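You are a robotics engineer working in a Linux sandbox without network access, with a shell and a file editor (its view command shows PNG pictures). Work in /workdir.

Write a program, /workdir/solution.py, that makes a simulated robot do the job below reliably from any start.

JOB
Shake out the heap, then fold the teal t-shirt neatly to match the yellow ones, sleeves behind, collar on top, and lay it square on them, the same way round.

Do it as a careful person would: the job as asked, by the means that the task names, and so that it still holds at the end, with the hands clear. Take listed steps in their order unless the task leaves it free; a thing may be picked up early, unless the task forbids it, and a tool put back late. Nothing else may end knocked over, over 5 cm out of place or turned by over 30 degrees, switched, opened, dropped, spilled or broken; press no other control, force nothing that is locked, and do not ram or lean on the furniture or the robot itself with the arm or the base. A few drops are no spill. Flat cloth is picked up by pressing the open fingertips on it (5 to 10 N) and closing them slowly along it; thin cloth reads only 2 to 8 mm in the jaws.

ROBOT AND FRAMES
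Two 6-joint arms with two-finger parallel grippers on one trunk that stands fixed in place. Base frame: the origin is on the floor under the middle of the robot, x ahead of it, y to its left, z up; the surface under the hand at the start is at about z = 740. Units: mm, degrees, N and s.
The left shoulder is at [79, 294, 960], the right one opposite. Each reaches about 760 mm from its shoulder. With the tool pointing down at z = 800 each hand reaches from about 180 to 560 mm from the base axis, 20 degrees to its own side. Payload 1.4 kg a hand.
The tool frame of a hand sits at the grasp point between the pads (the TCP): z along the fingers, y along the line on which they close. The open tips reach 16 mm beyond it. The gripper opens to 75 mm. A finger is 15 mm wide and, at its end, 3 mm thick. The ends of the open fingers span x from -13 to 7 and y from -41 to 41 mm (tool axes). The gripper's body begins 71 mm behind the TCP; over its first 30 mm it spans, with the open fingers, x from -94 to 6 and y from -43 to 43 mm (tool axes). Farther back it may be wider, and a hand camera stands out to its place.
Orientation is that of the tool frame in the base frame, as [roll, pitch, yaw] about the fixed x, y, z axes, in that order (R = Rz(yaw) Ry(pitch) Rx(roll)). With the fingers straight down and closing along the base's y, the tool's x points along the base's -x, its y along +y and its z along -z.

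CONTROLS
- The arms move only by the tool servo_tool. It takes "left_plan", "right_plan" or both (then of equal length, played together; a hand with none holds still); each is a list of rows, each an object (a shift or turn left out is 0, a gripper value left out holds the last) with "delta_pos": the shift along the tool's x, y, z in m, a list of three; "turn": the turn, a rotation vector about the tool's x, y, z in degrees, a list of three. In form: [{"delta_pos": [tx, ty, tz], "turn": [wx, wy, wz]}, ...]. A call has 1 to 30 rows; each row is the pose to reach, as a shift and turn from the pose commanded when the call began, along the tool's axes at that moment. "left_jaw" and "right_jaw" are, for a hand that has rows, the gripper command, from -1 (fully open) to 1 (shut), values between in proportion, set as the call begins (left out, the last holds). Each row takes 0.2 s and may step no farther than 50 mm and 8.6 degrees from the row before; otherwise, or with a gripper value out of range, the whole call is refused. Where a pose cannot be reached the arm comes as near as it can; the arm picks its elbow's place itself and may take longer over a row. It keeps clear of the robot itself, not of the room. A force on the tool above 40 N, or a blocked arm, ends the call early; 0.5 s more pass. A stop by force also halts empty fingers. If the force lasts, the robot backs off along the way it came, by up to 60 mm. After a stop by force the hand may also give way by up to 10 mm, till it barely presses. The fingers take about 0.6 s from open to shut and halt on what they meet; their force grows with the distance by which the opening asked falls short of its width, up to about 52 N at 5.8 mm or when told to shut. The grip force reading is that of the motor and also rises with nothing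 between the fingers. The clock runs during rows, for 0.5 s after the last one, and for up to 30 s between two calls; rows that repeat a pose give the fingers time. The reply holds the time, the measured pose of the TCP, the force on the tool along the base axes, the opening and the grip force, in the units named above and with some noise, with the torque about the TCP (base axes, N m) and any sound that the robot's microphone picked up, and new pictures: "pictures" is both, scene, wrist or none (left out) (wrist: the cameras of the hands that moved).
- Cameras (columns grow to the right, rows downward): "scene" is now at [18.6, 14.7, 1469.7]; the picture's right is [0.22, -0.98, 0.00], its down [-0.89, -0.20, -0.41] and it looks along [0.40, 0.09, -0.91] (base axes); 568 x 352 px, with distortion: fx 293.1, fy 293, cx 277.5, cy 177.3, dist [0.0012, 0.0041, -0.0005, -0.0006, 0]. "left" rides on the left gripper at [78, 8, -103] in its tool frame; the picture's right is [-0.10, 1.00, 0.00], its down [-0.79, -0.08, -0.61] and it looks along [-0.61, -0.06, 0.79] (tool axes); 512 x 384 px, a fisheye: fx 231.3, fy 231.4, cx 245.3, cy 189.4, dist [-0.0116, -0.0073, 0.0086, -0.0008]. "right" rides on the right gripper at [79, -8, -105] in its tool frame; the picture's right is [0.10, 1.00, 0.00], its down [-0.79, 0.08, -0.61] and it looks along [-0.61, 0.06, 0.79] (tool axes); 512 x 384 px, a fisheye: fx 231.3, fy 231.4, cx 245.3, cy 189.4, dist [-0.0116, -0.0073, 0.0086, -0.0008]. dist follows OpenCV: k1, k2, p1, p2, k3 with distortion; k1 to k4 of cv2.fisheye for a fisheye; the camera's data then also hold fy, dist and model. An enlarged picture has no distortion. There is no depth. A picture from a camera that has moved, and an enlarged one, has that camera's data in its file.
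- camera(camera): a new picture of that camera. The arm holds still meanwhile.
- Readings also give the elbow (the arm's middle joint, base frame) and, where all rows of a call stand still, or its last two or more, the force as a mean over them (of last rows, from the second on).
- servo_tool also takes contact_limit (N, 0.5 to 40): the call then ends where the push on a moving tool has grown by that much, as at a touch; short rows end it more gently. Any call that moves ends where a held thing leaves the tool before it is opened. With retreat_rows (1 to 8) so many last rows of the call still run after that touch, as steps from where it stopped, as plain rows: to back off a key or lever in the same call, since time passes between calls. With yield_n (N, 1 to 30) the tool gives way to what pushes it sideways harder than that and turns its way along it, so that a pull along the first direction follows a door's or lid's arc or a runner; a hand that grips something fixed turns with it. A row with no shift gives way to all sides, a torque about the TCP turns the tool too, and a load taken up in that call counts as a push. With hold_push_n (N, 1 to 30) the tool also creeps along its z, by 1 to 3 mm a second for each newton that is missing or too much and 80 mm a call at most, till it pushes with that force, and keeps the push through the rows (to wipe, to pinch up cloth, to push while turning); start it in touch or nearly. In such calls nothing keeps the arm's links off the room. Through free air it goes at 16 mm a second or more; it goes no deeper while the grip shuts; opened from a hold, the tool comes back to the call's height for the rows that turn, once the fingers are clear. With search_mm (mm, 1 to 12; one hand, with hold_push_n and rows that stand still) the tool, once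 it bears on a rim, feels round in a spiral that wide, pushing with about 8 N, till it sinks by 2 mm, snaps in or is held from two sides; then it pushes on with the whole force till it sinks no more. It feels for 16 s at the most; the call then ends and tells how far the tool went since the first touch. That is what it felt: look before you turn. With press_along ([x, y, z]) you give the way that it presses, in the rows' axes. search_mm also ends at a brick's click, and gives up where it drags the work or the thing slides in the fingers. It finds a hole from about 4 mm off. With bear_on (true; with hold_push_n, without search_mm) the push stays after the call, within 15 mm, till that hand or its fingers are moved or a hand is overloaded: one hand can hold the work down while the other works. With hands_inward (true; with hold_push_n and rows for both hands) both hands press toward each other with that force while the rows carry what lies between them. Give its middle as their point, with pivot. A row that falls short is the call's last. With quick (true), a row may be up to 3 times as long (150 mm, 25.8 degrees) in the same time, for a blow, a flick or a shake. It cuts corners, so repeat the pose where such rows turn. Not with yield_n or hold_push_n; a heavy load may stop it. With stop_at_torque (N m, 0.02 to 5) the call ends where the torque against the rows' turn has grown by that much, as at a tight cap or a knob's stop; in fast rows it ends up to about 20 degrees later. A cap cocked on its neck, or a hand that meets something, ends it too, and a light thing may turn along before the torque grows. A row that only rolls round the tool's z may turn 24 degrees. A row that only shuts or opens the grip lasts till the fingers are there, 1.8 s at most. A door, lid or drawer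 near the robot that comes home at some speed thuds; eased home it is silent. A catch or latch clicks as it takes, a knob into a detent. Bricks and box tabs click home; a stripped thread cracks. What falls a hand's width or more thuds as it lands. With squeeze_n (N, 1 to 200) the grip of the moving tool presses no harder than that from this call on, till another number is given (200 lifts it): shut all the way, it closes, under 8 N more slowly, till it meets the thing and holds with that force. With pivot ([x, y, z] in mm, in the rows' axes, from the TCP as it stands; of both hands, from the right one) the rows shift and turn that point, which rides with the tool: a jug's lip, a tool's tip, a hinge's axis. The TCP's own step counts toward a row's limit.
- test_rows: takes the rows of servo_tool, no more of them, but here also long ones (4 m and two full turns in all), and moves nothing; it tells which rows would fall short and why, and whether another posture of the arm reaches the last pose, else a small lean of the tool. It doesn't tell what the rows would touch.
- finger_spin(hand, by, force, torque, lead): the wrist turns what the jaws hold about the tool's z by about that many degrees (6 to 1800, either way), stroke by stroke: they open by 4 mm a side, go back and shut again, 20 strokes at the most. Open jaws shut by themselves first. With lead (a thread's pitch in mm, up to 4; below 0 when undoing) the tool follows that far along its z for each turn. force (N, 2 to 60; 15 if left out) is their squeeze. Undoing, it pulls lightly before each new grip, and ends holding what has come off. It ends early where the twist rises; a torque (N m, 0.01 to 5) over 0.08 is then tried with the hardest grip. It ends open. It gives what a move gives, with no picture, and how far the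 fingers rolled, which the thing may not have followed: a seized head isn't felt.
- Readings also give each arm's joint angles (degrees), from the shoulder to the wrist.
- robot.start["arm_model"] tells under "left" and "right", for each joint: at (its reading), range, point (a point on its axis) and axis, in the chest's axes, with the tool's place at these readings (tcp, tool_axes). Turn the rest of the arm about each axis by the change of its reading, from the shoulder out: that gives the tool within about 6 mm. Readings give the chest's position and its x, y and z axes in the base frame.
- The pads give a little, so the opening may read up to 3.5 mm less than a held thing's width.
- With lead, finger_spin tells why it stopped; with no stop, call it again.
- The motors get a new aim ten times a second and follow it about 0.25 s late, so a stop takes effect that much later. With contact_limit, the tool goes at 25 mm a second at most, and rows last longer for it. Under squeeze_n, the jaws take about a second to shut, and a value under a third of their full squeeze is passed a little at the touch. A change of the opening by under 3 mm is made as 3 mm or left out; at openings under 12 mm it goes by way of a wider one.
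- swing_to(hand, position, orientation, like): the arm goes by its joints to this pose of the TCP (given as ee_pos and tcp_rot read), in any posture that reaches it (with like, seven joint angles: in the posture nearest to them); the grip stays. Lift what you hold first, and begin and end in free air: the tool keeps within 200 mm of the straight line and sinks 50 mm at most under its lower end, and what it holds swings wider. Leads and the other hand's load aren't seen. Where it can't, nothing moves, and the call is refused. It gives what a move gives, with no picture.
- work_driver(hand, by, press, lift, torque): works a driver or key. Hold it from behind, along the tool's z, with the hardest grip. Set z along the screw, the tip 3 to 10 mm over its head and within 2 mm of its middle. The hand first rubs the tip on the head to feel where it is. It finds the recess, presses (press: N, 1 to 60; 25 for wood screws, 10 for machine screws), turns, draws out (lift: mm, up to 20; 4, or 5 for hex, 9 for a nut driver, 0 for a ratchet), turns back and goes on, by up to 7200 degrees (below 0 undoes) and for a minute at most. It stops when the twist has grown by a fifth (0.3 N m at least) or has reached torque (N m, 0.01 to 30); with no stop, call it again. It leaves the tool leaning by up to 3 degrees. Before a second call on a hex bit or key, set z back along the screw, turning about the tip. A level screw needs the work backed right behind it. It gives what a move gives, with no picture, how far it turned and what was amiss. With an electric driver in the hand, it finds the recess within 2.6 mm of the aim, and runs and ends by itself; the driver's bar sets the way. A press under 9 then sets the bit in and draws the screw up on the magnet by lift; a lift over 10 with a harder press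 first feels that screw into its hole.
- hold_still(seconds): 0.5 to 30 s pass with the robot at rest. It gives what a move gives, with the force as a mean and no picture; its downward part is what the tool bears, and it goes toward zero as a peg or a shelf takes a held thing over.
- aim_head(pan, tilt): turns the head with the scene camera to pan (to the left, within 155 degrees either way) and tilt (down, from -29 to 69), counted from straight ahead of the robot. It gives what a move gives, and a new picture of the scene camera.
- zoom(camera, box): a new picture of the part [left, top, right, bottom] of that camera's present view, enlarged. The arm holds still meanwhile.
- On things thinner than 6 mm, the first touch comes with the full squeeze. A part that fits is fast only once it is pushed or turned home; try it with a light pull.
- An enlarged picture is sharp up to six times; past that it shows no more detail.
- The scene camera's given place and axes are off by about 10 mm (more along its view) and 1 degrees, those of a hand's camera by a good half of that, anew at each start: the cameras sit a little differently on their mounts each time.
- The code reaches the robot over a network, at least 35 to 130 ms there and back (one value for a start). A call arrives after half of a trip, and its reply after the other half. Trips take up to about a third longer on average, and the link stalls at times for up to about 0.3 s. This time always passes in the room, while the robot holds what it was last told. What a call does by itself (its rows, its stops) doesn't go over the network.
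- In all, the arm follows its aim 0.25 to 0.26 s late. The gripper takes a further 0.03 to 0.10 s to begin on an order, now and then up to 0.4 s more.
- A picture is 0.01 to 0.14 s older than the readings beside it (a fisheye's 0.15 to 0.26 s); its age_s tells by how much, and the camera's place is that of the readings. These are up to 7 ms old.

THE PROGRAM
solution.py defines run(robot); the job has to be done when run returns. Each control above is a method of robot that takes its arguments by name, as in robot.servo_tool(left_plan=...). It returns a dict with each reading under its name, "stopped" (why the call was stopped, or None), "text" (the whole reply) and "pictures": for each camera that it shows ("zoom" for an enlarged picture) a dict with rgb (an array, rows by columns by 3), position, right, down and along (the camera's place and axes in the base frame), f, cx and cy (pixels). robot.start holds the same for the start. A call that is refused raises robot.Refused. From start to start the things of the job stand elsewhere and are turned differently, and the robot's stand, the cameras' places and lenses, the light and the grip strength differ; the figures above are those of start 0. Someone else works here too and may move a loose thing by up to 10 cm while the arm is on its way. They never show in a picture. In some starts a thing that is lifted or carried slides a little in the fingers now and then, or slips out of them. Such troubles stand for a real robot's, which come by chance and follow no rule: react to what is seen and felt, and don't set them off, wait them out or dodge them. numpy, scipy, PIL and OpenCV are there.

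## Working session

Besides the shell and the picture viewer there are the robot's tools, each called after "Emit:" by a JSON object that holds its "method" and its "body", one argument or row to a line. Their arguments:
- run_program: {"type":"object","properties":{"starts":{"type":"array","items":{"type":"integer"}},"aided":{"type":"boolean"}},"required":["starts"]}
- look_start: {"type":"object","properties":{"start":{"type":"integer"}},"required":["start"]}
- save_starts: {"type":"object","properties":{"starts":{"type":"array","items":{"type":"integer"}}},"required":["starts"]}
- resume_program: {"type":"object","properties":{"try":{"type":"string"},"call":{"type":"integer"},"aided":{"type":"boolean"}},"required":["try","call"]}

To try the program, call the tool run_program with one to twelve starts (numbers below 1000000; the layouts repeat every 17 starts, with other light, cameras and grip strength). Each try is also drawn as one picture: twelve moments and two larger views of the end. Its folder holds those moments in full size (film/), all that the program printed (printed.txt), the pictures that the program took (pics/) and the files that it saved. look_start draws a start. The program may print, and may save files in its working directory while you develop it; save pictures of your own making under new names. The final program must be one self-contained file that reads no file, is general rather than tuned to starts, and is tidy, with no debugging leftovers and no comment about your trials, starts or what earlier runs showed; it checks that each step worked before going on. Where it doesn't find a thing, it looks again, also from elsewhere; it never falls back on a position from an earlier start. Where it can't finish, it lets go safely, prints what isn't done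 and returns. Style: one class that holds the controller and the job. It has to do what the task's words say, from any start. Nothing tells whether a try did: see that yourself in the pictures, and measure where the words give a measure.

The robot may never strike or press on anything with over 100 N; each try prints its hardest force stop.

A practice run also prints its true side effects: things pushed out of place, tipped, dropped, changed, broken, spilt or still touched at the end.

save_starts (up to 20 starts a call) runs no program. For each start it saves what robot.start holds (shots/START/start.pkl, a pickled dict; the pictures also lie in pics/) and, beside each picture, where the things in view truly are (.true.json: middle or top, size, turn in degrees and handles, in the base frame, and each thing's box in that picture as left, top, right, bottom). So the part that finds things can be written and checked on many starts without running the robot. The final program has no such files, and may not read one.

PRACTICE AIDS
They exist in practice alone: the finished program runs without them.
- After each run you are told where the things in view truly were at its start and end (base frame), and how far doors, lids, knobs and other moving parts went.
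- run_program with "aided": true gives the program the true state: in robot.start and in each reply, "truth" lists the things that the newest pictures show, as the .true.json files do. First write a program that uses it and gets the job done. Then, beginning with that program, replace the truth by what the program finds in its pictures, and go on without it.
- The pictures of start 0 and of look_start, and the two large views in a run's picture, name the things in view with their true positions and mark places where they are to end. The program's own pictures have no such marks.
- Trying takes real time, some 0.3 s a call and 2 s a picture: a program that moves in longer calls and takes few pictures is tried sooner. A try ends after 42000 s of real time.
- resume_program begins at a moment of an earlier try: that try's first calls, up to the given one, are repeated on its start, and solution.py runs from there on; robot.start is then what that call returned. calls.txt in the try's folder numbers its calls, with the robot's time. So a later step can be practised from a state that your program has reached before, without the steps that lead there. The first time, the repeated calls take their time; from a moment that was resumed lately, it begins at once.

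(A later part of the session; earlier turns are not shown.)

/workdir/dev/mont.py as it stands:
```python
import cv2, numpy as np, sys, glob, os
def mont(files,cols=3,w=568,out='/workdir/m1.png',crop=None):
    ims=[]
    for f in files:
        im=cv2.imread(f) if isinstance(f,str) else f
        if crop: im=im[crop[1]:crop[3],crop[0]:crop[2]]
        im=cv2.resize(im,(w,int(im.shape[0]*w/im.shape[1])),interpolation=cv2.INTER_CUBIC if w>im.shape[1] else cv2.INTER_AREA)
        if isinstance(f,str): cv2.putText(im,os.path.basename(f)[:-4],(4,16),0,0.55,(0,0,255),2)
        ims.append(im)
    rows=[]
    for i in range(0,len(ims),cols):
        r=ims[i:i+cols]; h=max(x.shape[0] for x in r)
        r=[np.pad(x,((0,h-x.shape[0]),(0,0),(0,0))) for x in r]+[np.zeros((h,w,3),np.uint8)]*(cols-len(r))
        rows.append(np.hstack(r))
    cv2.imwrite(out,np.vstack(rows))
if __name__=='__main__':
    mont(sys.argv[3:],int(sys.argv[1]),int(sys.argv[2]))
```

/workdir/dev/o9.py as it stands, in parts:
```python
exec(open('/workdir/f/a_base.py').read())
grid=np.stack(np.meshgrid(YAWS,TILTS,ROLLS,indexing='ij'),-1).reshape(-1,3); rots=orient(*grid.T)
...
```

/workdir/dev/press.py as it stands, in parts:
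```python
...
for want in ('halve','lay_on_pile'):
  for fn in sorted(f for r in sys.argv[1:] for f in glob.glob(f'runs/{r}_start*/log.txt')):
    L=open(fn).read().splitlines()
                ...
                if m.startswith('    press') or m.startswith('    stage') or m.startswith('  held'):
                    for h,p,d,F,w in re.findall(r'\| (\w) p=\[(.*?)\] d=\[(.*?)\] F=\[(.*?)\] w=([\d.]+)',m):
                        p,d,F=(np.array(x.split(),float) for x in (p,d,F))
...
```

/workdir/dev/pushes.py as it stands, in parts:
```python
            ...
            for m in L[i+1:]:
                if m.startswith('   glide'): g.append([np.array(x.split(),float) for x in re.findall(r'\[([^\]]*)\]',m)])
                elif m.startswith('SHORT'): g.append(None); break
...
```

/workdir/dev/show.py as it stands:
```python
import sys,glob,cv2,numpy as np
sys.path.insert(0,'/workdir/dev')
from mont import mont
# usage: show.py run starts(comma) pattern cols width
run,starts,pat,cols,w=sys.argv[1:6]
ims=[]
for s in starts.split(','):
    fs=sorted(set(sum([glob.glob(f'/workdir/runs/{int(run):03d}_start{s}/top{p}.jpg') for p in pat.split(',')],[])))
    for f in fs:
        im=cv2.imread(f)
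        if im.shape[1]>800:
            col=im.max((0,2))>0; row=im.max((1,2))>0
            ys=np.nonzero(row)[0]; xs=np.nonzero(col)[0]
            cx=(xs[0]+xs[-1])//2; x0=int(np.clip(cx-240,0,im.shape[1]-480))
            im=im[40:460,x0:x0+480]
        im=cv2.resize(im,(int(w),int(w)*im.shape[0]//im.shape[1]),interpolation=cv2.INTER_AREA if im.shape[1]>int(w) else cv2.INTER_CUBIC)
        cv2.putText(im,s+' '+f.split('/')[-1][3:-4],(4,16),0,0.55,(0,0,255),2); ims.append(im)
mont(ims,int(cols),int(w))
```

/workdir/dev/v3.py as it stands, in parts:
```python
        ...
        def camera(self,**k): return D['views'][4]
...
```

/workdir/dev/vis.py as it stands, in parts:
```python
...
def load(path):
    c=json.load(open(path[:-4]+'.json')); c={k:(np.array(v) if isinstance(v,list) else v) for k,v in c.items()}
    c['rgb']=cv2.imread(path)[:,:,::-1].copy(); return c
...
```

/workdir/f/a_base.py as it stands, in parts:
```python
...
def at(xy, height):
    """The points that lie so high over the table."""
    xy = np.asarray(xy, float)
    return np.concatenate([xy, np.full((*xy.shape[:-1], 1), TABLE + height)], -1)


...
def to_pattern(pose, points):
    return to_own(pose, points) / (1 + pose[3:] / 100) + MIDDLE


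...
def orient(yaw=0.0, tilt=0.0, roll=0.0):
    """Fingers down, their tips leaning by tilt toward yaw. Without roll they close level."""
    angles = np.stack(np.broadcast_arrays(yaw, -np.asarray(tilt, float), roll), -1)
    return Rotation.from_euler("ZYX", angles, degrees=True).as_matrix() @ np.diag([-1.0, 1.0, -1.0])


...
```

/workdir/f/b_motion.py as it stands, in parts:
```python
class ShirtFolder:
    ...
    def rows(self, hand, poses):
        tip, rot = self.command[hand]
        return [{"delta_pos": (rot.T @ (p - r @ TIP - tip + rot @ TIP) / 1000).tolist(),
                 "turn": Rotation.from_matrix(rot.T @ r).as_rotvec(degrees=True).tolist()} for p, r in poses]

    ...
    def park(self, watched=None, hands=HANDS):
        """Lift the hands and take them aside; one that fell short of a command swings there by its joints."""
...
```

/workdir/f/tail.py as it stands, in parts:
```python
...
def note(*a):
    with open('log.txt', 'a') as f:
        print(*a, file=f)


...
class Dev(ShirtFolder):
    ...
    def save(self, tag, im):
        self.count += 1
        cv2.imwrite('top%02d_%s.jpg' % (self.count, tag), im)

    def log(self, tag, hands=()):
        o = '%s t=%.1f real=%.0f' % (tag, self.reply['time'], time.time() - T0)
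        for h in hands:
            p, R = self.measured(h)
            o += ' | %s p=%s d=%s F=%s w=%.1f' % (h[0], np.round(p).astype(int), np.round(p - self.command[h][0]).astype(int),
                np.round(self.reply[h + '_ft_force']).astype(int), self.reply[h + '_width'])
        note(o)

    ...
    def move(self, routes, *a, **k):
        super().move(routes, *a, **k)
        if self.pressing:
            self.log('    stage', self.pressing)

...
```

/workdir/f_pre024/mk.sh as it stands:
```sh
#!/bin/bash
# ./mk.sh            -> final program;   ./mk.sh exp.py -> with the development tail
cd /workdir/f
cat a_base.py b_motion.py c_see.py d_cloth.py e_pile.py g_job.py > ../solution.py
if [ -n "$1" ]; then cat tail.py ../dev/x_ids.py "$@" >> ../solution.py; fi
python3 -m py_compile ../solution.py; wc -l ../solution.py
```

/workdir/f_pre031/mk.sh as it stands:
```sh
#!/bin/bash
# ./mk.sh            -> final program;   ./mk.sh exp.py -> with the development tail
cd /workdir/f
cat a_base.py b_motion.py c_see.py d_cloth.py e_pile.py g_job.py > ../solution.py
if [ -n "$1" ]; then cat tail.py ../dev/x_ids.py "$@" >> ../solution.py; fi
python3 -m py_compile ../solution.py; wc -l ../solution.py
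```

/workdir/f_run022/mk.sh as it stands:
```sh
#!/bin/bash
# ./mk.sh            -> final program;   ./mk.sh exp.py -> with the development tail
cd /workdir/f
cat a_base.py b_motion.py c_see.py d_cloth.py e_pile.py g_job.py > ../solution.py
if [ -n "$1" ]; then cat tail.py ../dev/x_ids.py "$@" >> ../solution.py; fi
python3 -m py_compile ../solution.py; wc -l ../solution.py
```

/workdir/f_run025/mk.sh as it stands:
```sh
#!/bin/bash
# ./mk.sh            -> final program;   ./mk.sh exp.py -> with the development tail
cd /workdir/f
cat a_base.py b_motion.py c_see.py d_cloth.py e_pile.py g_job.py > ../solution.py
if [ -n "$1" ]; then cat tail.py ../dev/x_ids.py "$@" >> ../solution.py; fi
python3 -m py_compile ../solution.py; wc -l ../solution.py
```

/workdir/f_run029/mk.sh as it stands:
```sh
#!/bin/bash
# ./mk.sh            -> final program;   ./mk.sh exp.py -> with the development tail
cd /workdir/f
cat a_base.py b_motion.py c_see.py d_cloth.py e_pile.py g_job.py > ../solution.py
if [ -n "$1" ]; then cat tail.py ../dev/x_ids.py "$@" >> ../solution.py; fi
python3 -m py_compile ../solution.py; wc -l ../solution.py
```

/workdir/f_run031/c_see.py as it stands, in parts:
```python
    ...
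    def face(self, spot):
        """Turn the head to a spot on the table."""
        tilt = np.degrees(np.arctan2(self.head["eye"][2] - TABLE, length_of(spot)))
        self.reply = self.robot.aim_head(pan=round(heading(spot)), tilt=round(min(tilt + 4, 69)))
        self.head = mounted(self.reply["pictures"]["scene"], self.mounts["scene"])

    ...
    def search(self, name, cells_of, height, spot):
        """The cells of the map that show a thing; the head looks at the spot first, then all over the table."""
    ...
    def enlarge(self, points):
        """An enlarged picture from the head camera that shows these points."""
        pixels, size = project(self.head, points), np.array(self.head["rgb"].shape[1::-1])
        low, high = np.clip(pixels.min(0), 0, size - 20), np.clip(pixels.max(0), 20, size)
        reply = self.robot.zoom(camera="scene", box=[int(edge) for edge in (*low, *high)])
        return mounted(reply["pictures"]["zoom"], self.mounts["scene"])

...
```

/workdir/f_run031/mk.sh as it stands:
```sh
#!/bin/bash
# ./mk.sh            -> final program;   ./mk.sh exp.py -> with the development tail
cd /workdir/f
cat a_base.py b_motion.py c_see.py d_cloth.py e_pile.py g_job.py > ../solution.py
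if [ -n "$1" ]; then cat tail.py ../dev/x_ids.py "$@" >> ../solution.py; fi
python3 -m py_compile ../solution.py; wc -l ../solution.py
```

View /workdir/m1.png

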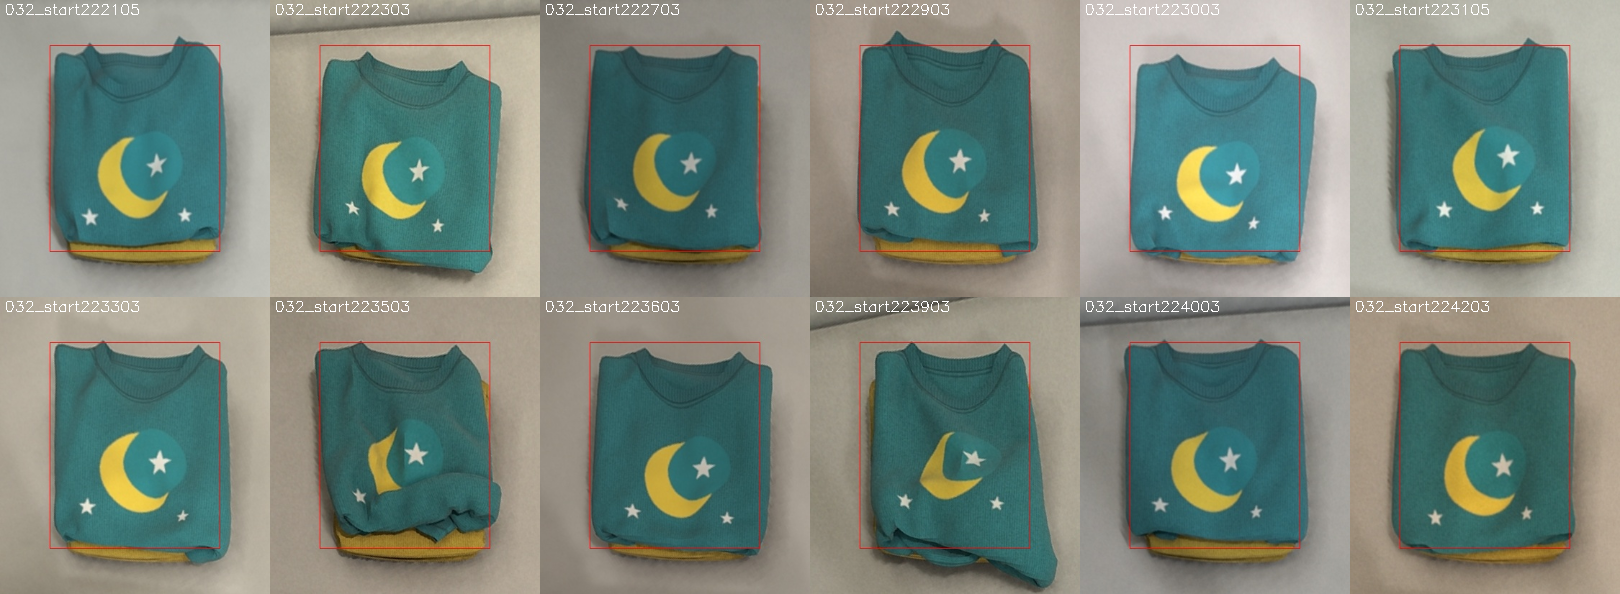

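```bash
cd /workdir/f; cat > x33.py <<'EOF'


def run(robot):
    c = Dev(robot)
    c.park()
    c.move({'right': [(np.array([360, -64, 900.]), orient(52, 20)), (np.array([360, -64, 800.]), orient(52, 35))]}, opening=60)
    for y in (-70, -20, -120):
        for yaw, tilt in ((52, 35), (52, 42), (52, 28), (62, 35), (42, 35)):
            for z in (745, 780):
                if y != -70 and (z, yaw, tilt) != (745, 52, 35):
                    continue
                poses = [(np.array([x, y, z], float), orient(yaw, tilt)) for x in range(350, 200, -5)]
                r = robot.test_rows(right_plan=c.rows('right', poses))
                note(y, yaw, tilt, z, r['text'][:420].replace('\n', ' / '))
    c.move({'right': [(np.array([315, -64, 765.]), orient(52, 35))]}, step=10)
    note(c.reply['text'])
    c.face(np.array([250., -150]))
    r = c.enlarge(at([(80, 0), (80, -380), (380, 0), (380, -380)], 100))
    c.save('head', r['rgb'][..., ::-1])
    c.move({'left': [(np.array([420, 200, 900.]), orient(-100, 30)), (np.array([380, 120, 860.]), orient(-115, 40))]})
    c.save('left', robot.camera(camera='left')['pictures']['left']['rgb'][..., ::-1])
EOF
./mk.sh x33.py
```

```text
1694 ../solution.py
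```

Emit:
{"method": "run_program", "body": {
  "starts": [2231],
  "aided": true
}}

```text
start 2231: the program ran to its end; ended at 16 s after 19 calls; force stops 0; side effects: none; picture: runs/033_start2231/film.png
truly, at the start (base frame, mm): teal t-shirt middle [468.0, 53.0, 742.0], its own corners (two of the hem, then the upper outer ends) [[232.0, 213.0, 742.0], [241.0, -119.0, 742.0], [590.0, -196.0, 743.0], [576.0, 308.0, 743.0]], the middle of its top edge [671.0, 59.0, 742.0], 100% lying open; folded yellow t-shirt middle [389.0, 464.0, 771.0], turned -82.0 degrees; folded yellow t-shirt middle [400.0, 473.0, 750.0], turned -85.0 degrees
truly, at the end (base frame, mm): teal t-shirt middle [468.0, 53.0, 742.0], its own corners (two of the hem, then the upper outer ends) [[232.0, 213.0, 742.0], [241.0, -119.0, 742.0], [590.0, -196.0, 743.0], [576.0, 308.0, 743.0]], the middle of its top edge [671.0, 59.0, 742.0], 100% lying open; folded yellow t-shirt middle [389.0, 464.0, 771.0], turned -82.0 degrees; folded yellow t-shirt middle [400.0, 473.0, 750.0], turned -85.0 degrees
```

```bash
cd /workdir; cut -c1-330 runs/033_start2231/log.txt | head -40; python3 dev/show.py 033 2231 '*' 2 700
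```

```text
-70 52 35 745 right hand would fall short: row 19, 20, 21, 22, 23, 24, 25, 26, 27, 28, 29, 30 (row 19: the arm would meet the robot's body; short by 6.0 mm and 0.0 degrees; no clear posture reaches the last pose from here)
-70 52 35 780 right hand would fall short: row 19, 20, 21, 22, 23, 24, 25, 26, 27, 28, 29, 30 (row 19: the arm would meet the robot's body; short by 7.0 mm and 0.0 degrees; no clear posture reaches the last pose from here)
-70 52 42 745 right hand would fall short: row 18, 19, 20, 21, 22, 23, 24, 25, 26, 27, 28, 29, 30 (row 18: the arm would meet the robot's body; short by 6.0 mm and 0.0 degrees; no clear posture reaches the last pose from here)
-70 52 42 780 right hand would fall short: row 18, 19, 20, 21, 22, 23, 24, 25, 26, 27, 28, 29, 30 (row 18: the arm would meet the robot's body; short by 5.0 mm and 0.0 degrees; no clear posture reaches the last pose from here)
-70 52 28 745 right hand would fall short: row 20, 21, 22, 23, 24, 25, 26, 27, 28, 29, 30 (row 20: the arm would meet the robot's body; short by 6.0 mm and 0.0 degrees; no clear posture reaches the last pose from here)
-70 52 28 780 right hand would fall short: row 20, 21, 22, 23, 24, 25, 26, 27, 28, 29, 30 (row 20: the arm would meet the robot's body; short by 6.0 mm and 0.0 degrees; no clear posture reaches the last pose from here)
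-70 62 35 745 right hand would fall short: row 24, 25, 26, 27, 28, 29, 30 (row 24: the arm would meet the robot's body; short by 7.0 mm and 0.0 degrees; no clear posture reaches the last pose from here)
-70 62 35 780 right hand would fall short: row 24, 25, 26, 27, 28, 29, 30 (row 24: the arm would meet the robot's body; short by 7.0 mm and 0.0 degrees; no clear posture reaches the last pose from here)
-70 42 35 745 right hand would fall short: row 15, 16, 17, 18, 19, 20, 21, 22, 23, 24, 25, 26, 27, 28, 29, 30 (row 15: the arm would meet the robot's body; short by 8.0 mm and 0.0 degrees; no clear posture reaches the last pose from here)
-70 42 35 780 right hand would fall short: row 15, 16, 17, 18, 19, 20, 21, 22, 23, 24, 25, 26, 27, 28, 29, 30 (row 15: the arm would meet the robot's body; short by 8.0 mm and 0.0 degrees; no clear posture reaches the last pose from here)
-20 52 35 745 right hand would fall short: row 19, 20, 21, 22, 23, 24, 25, 26, 27, 28, 29, 30 (row 19: the arm would meet the robot's body; short by 6.0 mm and 0.0 degrees; no clear posture reaches the last pose from here)
-120 52 35 745 right hand would fall short: row 19, 20, 21, 22, 23, 24, 25, 26, 27, 28, 29, 30 (row 19: the arm would meet the robot's body; short by 6.0 mm and 0.0 degrees; no clear posture reaches the last pose from here)
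time: 9.9
left_ee_pos: [300.4, 487.9, 985.2]
left_tcp_rot: [180.0, 9.1, -179.5]
left_ft_force: [-5.1, -4.7, -3.4]
left_moment: [0.03, 0.06, 0.08]
left_width: 74.9
left_grasp_force: 0.0
left_joint angles: [-36.2, 8.2, 0.0, 93.7, 70.7, 84.7, -35.3]
left_elbow: [106.0, 334.1, 1221.1]
right_ee_pos: [309.4, -74.2, 781.0]
right_tcp_rot: [179.8, 35.0, -127.4]
right_ft_force: [1.6, -0.9, 4.0]
right_moment: [-0.04, 0.07, 0.1]
right_width: 60.1
right_grasp_force: 0.0
right_joint angles: [39.9, 16.7, 0.0, 143.1, -14.1, 82.6, -10.5]
right_elbow: [133.8, -239.0, 1213.0]
right joints allow a turn about the tool's z of: [130.0, -110.0]
chest position: [0.0, -0.0, 960.1]
chest axes: [[1.0, 0.0, 0.0], [0.0, 1.0, 0.0], [0.0, 0.0, 1.0]]
head pan, tilt: [17.4, 66.8]
```

View /workdir/m1.png

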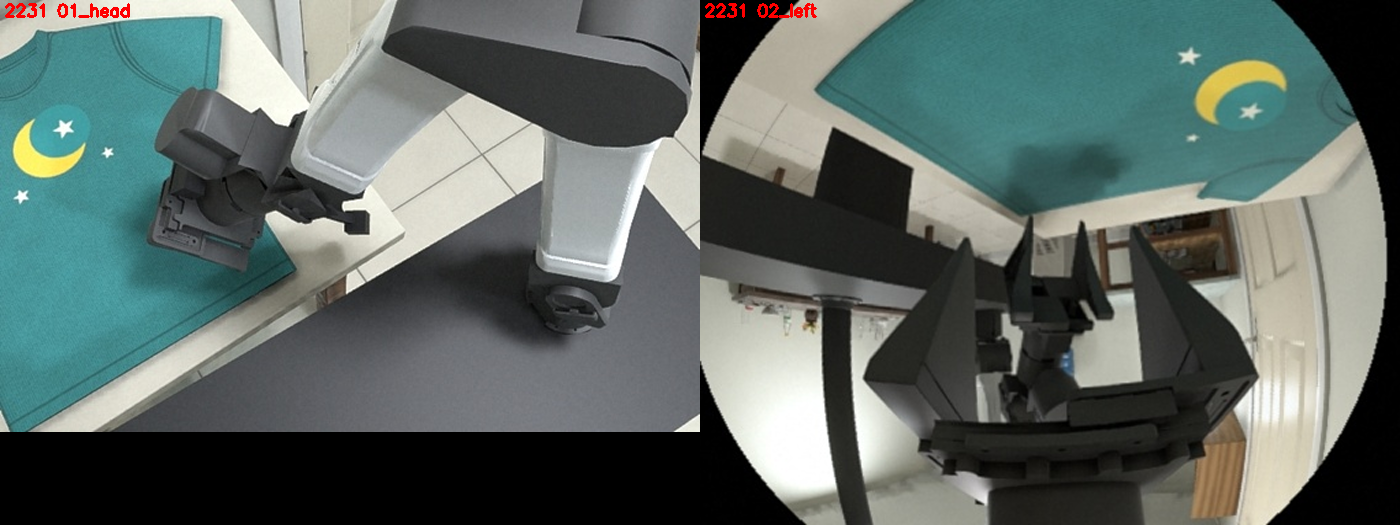

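```bash
cd /workdir/runs/032_start2231; grep -n "8[0-9]\.[0-9] s" calls.txt; ls pics | tr '\n' ' '; ls film
```

```text
45:45 80.5 s aim_head
46:46 80.6 s zoom
47:47 87.6 s servo_tool
48:48 88.6 s servo_tool
49:49 88.7 s camera
50:50 89.8 s servo_tool
97:97 180.2 s servo_tool
98:98 181.8 s servo_tool
99:99 183.1 s servo_tool
100:100 186.0 s servo_tool
101:101 187.2 s aim_head
102:102 188.4 s aim_head
103:103 188.5 s zoom
104:104 189.2 s zoom
000_left.json 000_left.png 000_right.json 000_right.png 000_scene.json 000_scene.png 002_left.json 002_left.png 003_right.json 003_right.png 005_scene.json 005_scene.png 006_scene.json 006_scene.png 007_scene.json 007_scene.png 008_scene.json 008_scene.png 010_scene.json 010_scene.png 011_zoom.json 011_zoom.png 013_scene.json 013_scene.png 014_zoom.json 014_zoom.png 015_scene.json 015_scene.png 016_zoom.json 016_zoom.png 017_left.json 017_left.png 017_right.json 017_right.png 017_scene.json 017_scene.png 034_scene.json 034_scene.png 035_zoom.json 035_zoom.png 036_scene.json 036_scene.png 038_scene.json 038_scene.png 039_zoom.json 039_zoom.png 040_scene.json 040_scene.png 047_scene.json 047_scene.png 048_scene.json 048_scene.png 049_zoom.json 049_zoom.png 050_scene.json 050_scene.png 051_zoom.json 051_zoom.png 052_left.json 052_left.png 052_right.json 052_right.png 052_scene.json 052_scene.png 054_scene.json 054_scene.png 060_scene.json 060_scene.png 061_zoom.json 061_zoom.png 062_scene.json 062_scene.png 063_zoom.json 063_zoom.png 064_scene.json 064_scene.png 065_scene.json 065_scene.png 066_zoom.json 066_zoom.png 067_scene.json 067_scene.png 068_zoom.json 068_zoom.png 069_left.json 069_left.png 069_right.json 069_right.png 069_scene.json 069_scene.png 100_scene.json 100_scene.png 101_zoom.json 101_zoom.png 102_zoom.json 102_zoom.png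 115_scene.json 115_scene.png 116_scene.json 116_scene.png 117_zoom.json 117_zoom.png 118_zoom.json 118_zoom.png 129_scene.json 129_scene.png 130_scene.json 130_scene.png 131_zoom.json 131_zoom.png 132_zoom.json 132_zoom.png 00_0s.png
01_13s.png
02_30s.png
03_52s.png
04_66s.png
05_80s.png
06_97s.png
07_104s.png
08_136s.png
09_165s.png
10_188s.png
11_210s.png
```

```bash
cd /workdir; python3 - <<'EOF'
import cv2,numpy as np,json
d='runs/032_start2231/pics/'
ims=[cv2.resize(cv2.imread(d+n+'.png'),(900,600),interpolation=cv2.INTER_CUBIC) for n in ('052_scene','054_scene','052_left','052_right')]
cv2.imwrite('m1.png',np.vstack([np.hstack(ims[:2]),np.hstack(ims[2:])]))
for n in ('052_left','052_right','069_left','069_right'): print(n,json.load(open(d+n+'.json')))
EOF
```

```text
052_left {'position': [361.5, 16.2, 921.4], 'right': [-0.7118, 0.702, -0.0266], 'down': [0.6063, 0.6329, 0.4815], 'along': [0.3548, 0.3266, -0.876], 'f': 231.3, 'cx': 245.3, 'cy': 189.4, 'fy': 231.4, 'dist': [-0.0116, -0.0073, 0.0086, -0.0008], 'model': 'fisheye', 'age_s': 0.214}
052_right {'position': [192.8, -150.9, 854.1], 'right': [-0.6968, 0.7139, 0.0687], 'down': [0.3145, 0.218, 0.9239], 'along': [0.6447, 0.6654, -0.3764], 'f': 231.3, 'cx': 245.3, 'cy': 189.4, 'fy': 231.4, 'dist': [-0.0116, -0.0073, 0.0086, -0.0008], 'model': 'fisheye', 'age_s': 0.187}
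069_left {'position': [358.5, 16.1, 919.5], 'right': [-0.7225, 0.6909, -0.0248], 'down': [0.597, 0.6416, 0.4816], 'along': [0.3486, 0.3331, -0.876], 'f': 231.3, 'cx': 245.3, 'cy': 189.4, 'fy': 231.4, 'dist': [-0.0116, -0.0073, 0.0086, -0.0008], 'model': 'fisheye', 'age_s': 0.197}
069_right {'position': [229.7, -176.5, 828.7], 'right': [-0.8381, 0.5424, -0.0586], 'down': [0.117, 0.2835, 0.9519], 'along': [0.5328, 0.7909, -0.301], 'f': 231.3, 'cx': 245.3, 'cy': 189.4, 'fy': 231.4, 'dist': [-0.0116, -0.0073, 0.0086, -0.0008], 'model': 'fisheye', 'age_s': 0.204}
```

View /workdir/m1.png

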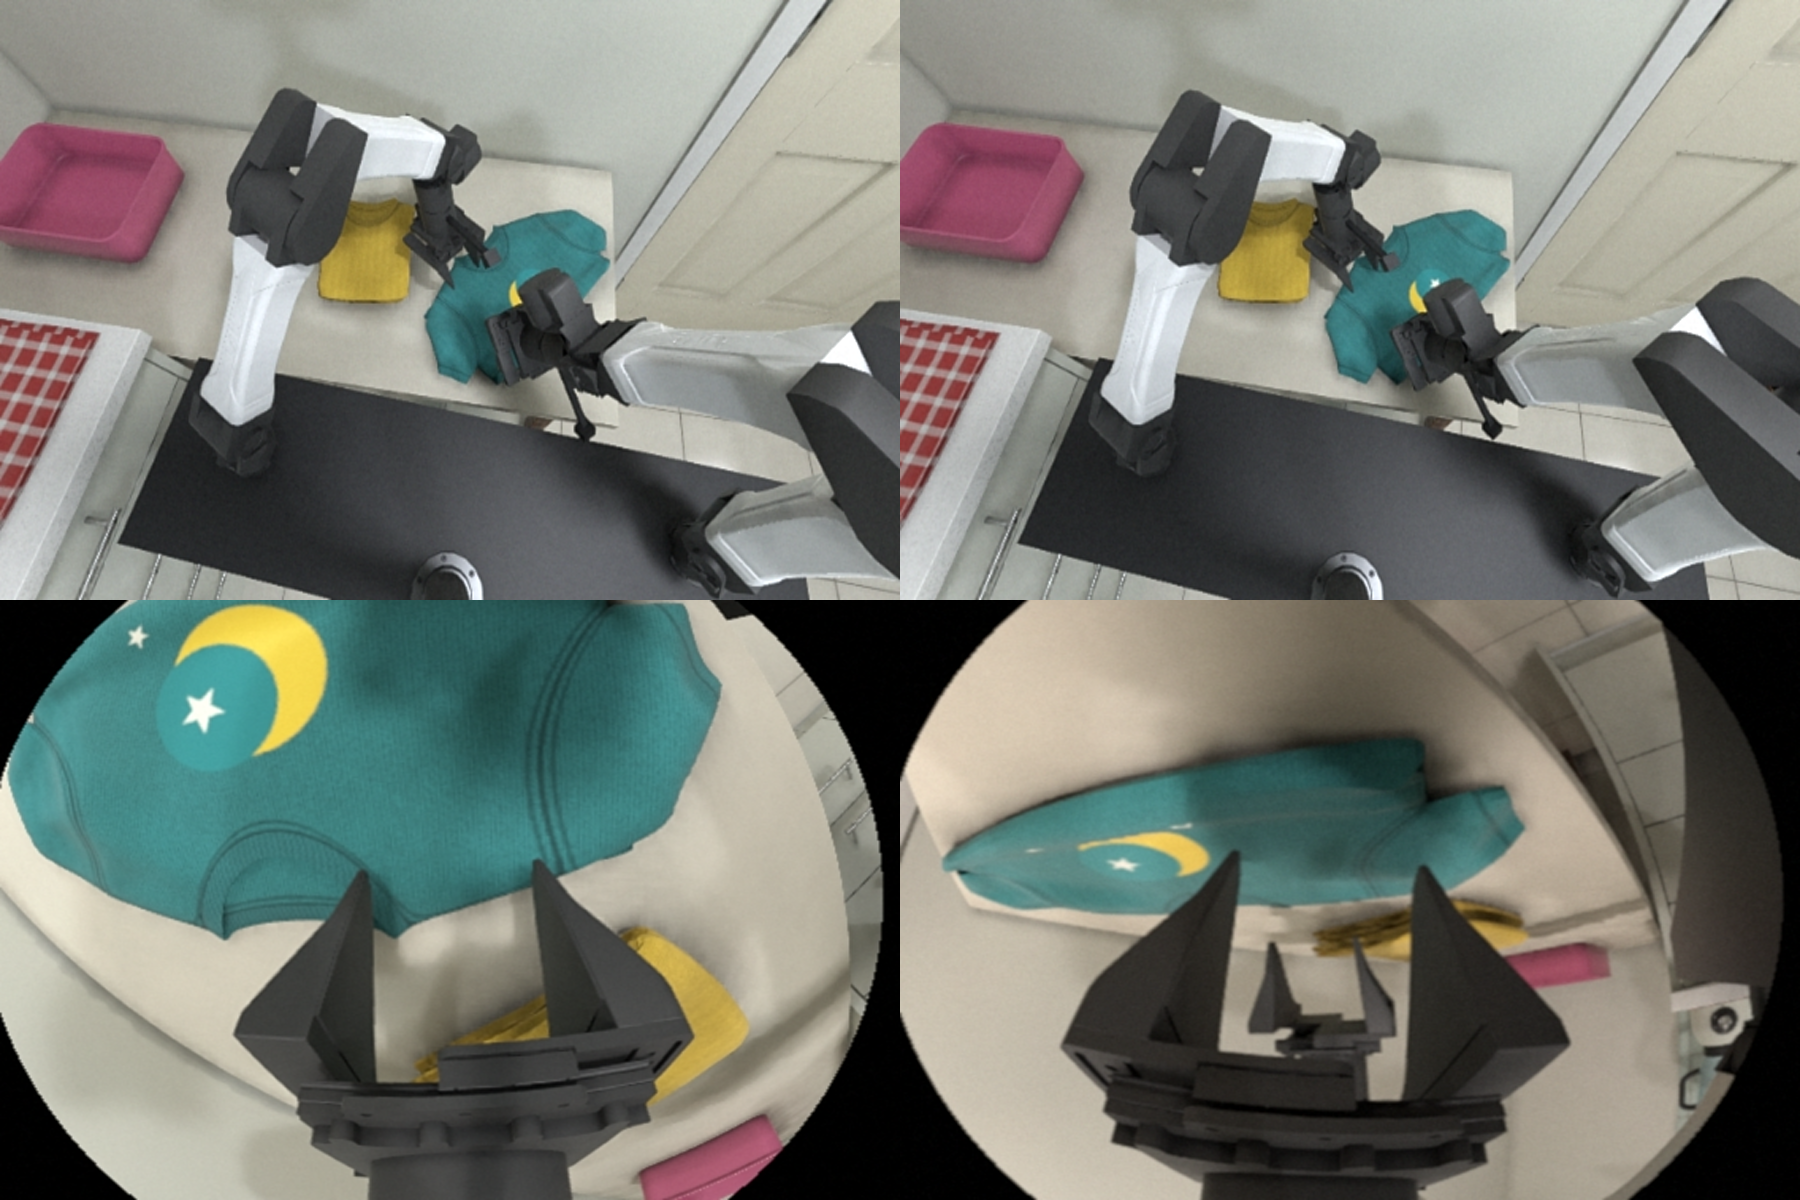

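```bash
cd /workdir; grep -A14 "^OP lay_on" runs/032_start2235/log.txt | cut -c1-200; grep -B1 "^OP lay_on" runs/032_start2235/log.txt | head -1; grep "aim r" runs/032_start2235/log.txt | head -1; ls runs/032_start2235/film; python3 - <<'EOF'
import cv2,numpy as np,glob
d='runs/032_start2235/'
fs=sorted(glob.glob(d+'film/*'))[6:10]+[sorted(glob.glob(d+'pics/*_right.png'))[-1]]+sorted(glob.glob(d+'pics/*_zoom.png'))[6:7]
ims=[cv2.resize(cv2.imread(f),(660,480),interpolation=cv2.INTER_CUBIC) for f in fs]
cv2.imwrite('m1.png',np.vstack([np.hstack(ims[:3]),np.hstack(ims[3:])]))
EOF
```

```text
OP lay_on_pile {'right': array([305.3, -62.3, 734. ]), 'left': array([395.5,  73.7, 741. ])} {'right': '56/35/0', 'left': '56/-10/0'}
  aim r None q [-0.   0.7 -0.6  3.9  1.7 -2.4] shift [ -4.4 -14.5 -16.2]
  aim l None q [-0.1 -0.6  0.5 -1.8  0.6 -2.7] shift [ 5.9 -5.8  1. ]
    press 9 t=88.0 real=859 | r p=[314 -44 760] d=[ 2 -1  8] F=[-4 -2  6] w=60.0 | l p=[389  80 748] d=[-2  0  6] F=[-3  0  2] w=59.7
    stage t=89.2 real=894 | r p=[319 -39 759] d=[16 12 23] F=[-4 -3 14] w=60.0 | l p=[389  80 743] d=[ 5 -5 14] F=[-2  0  5] w=59.7
    stage t=90.2 real=923 | r p=[321 -35 759] d=[23 21 31] F=[-5 -4 18] w=60.0 | l p=[389  80 743] d=[ 8 -8 20] F=[-1  1  8] w=59.7
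    stage t=91.1 real=953 | r p=[326 -30 759] d=[33 31 39] F=[-5 -5 21] w=60.0 | l p=[388  80 742] d=[ 11 -10  26] F=[-3  2 12] w=59.7
  held t=94.6 real=1116 | r p=[322 -32 762] d=[13 16 10] F=[ 3  4 -2] w=4.5 | l p=[387  76 743] d=[-2 -3  1] F=[3 0 1] w=6.3
SHORT None ['right hand out of reach, approached as far as the arm can: row 27 (row 27: the arm is stretched; short by 11.0 mm and 0.0 degrees)']
   at t=100.9 real=1354 | r p=[ 270  303 1137] d=[ 14 -13  -3] F=[2 0 0] w=3.9 | l p=[ 420  382 1101] d=[-10  -7  -1] F=[-7 -6 -6] w=6.3
  carried t=100.9 real=1354 | r p=[ 270  303 1137] d=[ 14 -13  -3] F=[2 0 0] w=3.9 | l p=[ 420  382 1101] d=[-10  -7  -1] F=[-7 -6 -6] w=6.3
  carried t=105.9 real=1544 | r p=[375  77 967] d=[ 2 -5 -7] F=[7 6 1] w=3.9 | l p=[526 152 952] d=[-12  -1   3] F=[-14   0  -4] w=6.3
  carried t=111.2 real=1778 | r p=[342 311 830] d=[ 6 -9 14] F=[ -6 -15   0] w=3.9 | l p=[512 335 801] d=[-6 -7 10] F=[-3 -2  3] w=6.0
  plan 1 l 7/0/0 7/0/0 7/0/0 7/0/0 7/0/0 7/0/0 7/5/0 7/10/0 7/10/0
   glide [356 204 835] miss [-3.  2. -2.] [ 0.3  0.4 -0.3] F [-0.  1.  3.]
  plan 79 r 56/35/0 56/30/0 56/30/10 56/30/20 46/30/30 25/30/50 14/35/60 14/30/50 24/30/40 24/30/30 23/30/30 19/30/30 15/30/30 12/30/30 10/30/30 10/35/30 10/30/20 10/25/10 | l 56/-10/0 56/-5/0 56/-5/-10 56/0/-20 46/5/-30 45/5/-40 44/10/-40 34/10/-30 24/0/-30 24/0/-30 23/0/-30 19/0/-20 15/0/-10 12/0/-10 10/0/-10 10/5/-10 10/10/-10 10/10/-10
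  aim r [-6.8 -8.6 -5.3 -3.6  5.3  3. ] q [-0.   0.7 -0.6  3.9  1.7 -2.4] shift [-6.8 -8.6 -5.3]
00_0s.png
01_9s.png
02_21s.png
03_39s.png
04_56s.png
05_64s.png
06_78s.png
07_101s.png
08_125s.png
09_147s.png
10_171s.png
11_182s.png
```

View /workdir/m1.png

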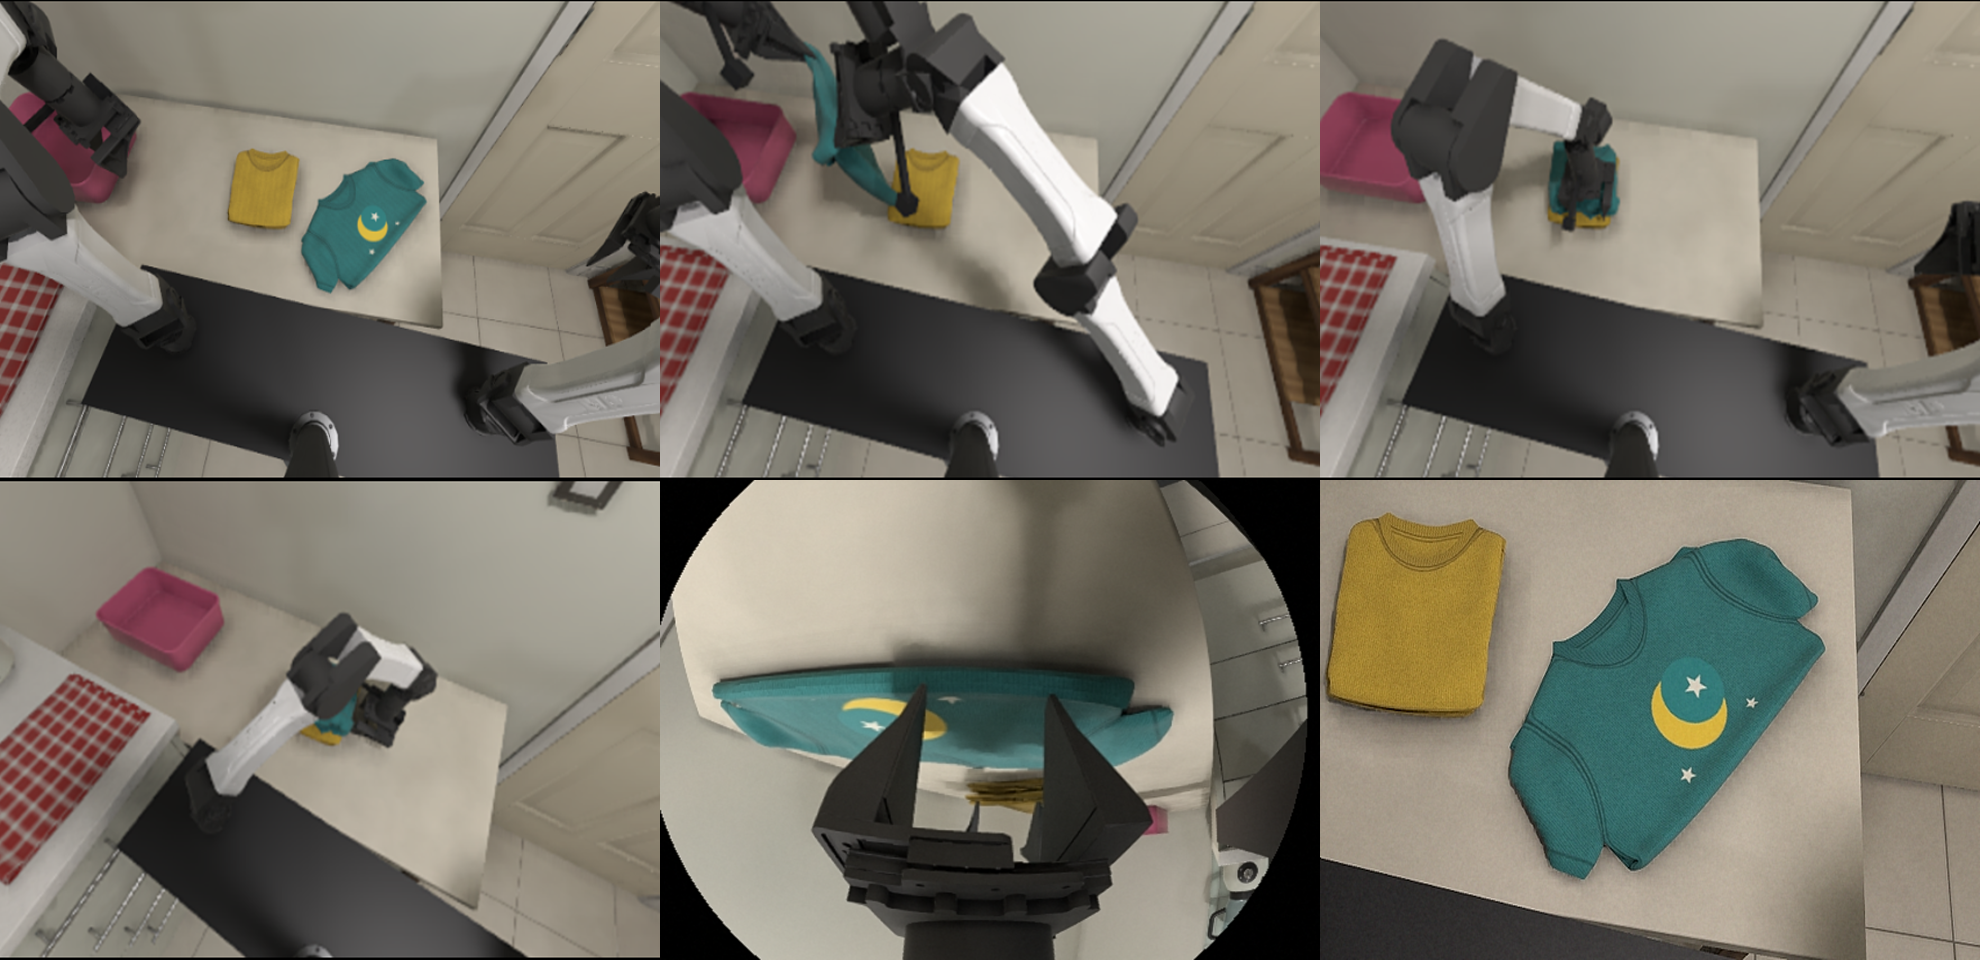

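```bash
cd /workdir; cat > dev/hem.py <<'EOF'
import re,glob,sys
exec(open('f/a_base.py').read())
out=[]
for fn in sorted(f for r in sys.argv[1:] for f in glob.glob(f'runs/{r}_start*/log.txt')):
    L=open(fn).read().splitlines()
    for i,l in enumerate(L):
        if l.startswith('OP lay_on_pile'):
            fit=[m for m in L[:i] if m.startswith('  FIT')][-1]
            see=[m for m in L[:i] if m.startswith('SEE')][-1]
            pose,cr=[np.array(x.split(),float) for x in re.findall(r'\[([^\]]*)\]',fit)[:2]]
            try: cor=np.array(eval(see[see.index('[('):])[0][2])
            except ValueError: continue
            grip=np.array(eval(re.search(r"'left': array\((\[.*?\])",l)[1]))[:2]
            h=to_pattern(pose,cor[:2]); g=to_pattern(pose,grip)
            hem=np.interp(96,h[::-1,1],h[::-1,0])
            w=None; res='?'
            for m in L[i+1:]:
                if m.startswith('OP '): break
                if m.startswith('  aim l'): sh=np.array(re.findall(r'\[([^\]]*)\]',m)[-1].split(),float)
                if m.startswith('  held'):
                    w=re.findall(r'w=([\d.]+)',m); p=np.array(re.search(r'l p=\[(.*?)\]',m)[1].split(),float)
                    true=to_pattern(pose,(p+sh)[:2]); z=p[2]+sh[2]-740
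                if m.startswith('JUDGE'): res=len(eval(m[6:m.index(']')+1])) if 'edges' in m else 'NOT'; break
            if w: out.append((float(w[1]),fn[5:-8],'hem %d grip %d at %d margin %d z %d'%(hem,g[0],true[0],hem-true[0],z),w[0],res))
for o in sorted(out)[:44]: print(*o)
EOF
python3 dev/hem.py 025 026 028 029 031 032
```

```text
1.6 029_start2117 hem 313 grip 400 at 398 margin -85 z 0 6.1 NOT
3.7 032_start2239 hem 346 grip 400 at 397 margin -50 z 5 5.3 3
3.8 029_start2114 hem 345 grip 399 at 395 margin -50 z 0 4.6 NOT
4.2 029_start2114 hem 373 grip 400 at 397 margin -23 z 4 4.2 0
4.3 029_start2158 hem 345 grip 399 at 395 margin -50 z 2 3.7 NOT
4.3 029_start2175 hem 340 grip 400 at 397 margin -56 z -1 4.8 NOT
4.4 028_start3106 hem 316 grip 400 at 397 margin -81 z 4 4.4 NOT
4.5 026_start2077 hem 390 grip 400 at 398 margin -7 z 3 5.0 0
4.6 028_start3208 hem 388 grip 400 at 396 margin -7 z 4 4.0 1
4.6 029_start2115 hem 333 grip 399 at 394 margin -61 z 2 3.7 0
4.6 029_start2175 hem 384 grip 399 at 397 margin -12 z 2 3.6 0
4.7 026_start2086 hem 392 grip 400 at 397 margin -5 z 4 3.5 0
4.7 029_start2158 hem 356 grip 400 at 396 margin -40 z 0 3.7 0
4.8 025_start1021 hem 432 grip 399 at 395 margin 36 z 6 6.8 0
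4.8 025_start2069 hem 399 grip 400 at 396 margin 2 z 5 4.4 0
5.0 025_start2059 hem 380 grip 399 at 396 margin -16 z 5 6.5 0
5.0 032_start2221 hem 419 grip 399 at 393 margin 26 z 3 4.0 0
5.0 032_start2223 hem 395 grip 396 at 394 margin 1 z 6 5.0 0
5.1 026_start2091 hem 416 grip 400 at 396 margin 19 z 4 4.8 0
5.1 028_start3242 hem 401 grip 399 at 397 margin 3 z 4 4.5 0
5.2 025_start2057 hem 435 grip 400 at 396 margin 38 z 3 4.9 0
5.2 028_start3157 hem 389 grip 400 at 396 margin -7 z 4 4.4 0
5.2 029_start2118 hem 383 grip 399 at 397 margin -13 z 3 4.1 0
5.2 031_start2222 hem 374 grip 393 at 390 margin -15 z 6 4.1 0
5.2 032_start2236 hem 407 grip 399 at 400 margin 7 z 5 4.9 0
5.3 025_start2040 hem 436 grip 399 at 396 margin 40 z 4 7.2 2
5.3 026_start2103 hem 412 grip 399 at 397 margin 14 z 4 6.7 0
5.3 029_start2109 hem 397 grip 399 at 396 margin 0 z 6 7.3 0
5.3 029_start2123 hem 398 grip 399 at 396 margin 1 z 4 4.3 0
5.3 031_start2211 hem 403 grip 399 at 394 margin 9 z 5 6.5 0
5.3 031_start2215 hem 404 grip 399 at 395 margin 9 z 6 4.5 0
5.5 025_start2043 hem 413 grip 400 at 396 margin 17 z 4 6.0 0
5.5 028_start3089 hem 399 grip 400 at 396 margin 3 z 4 4.7 0
5.6 031_start2225 hem 421 grip 400 at 397 margin 23 z 5 5.0 0
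5.7 026_start2078 hem 410 grip 399 at 396 margin 14 z 4 3.5 0
5.9 026_start2078 hem 346 grip 400 at 396 margin -49 z 5 4.3 0
5.9 026_start2081 hem 409 grip 400 at 395 margin 14 z 4 6.1 0
5.9 026_start2107 hem 405 grip 399 at 395 margin 9 z 4 6.3 0
5.9 031_start2217 hem 387 grip 398 at 395 margin -7 z 3 4.6 0
5.9 032_start2227 hem 402 grip 399 at 396 margin 6 z 4 6.3 0
5.9 032_start2229 hem 415 grip 400 at 396 margin 19 z 3 4.3 0
6.0 026_start2077 hem 411 grip 399 at 397 margin 14 z 4 5.1 1
6.0 031_start2220 hem 411 grip 400 at 396 margin 15 z 3 6.3 0
6.0 031_start2224 hem 405 grip 397 at 394 margin 10 z 3 6.2 0
```

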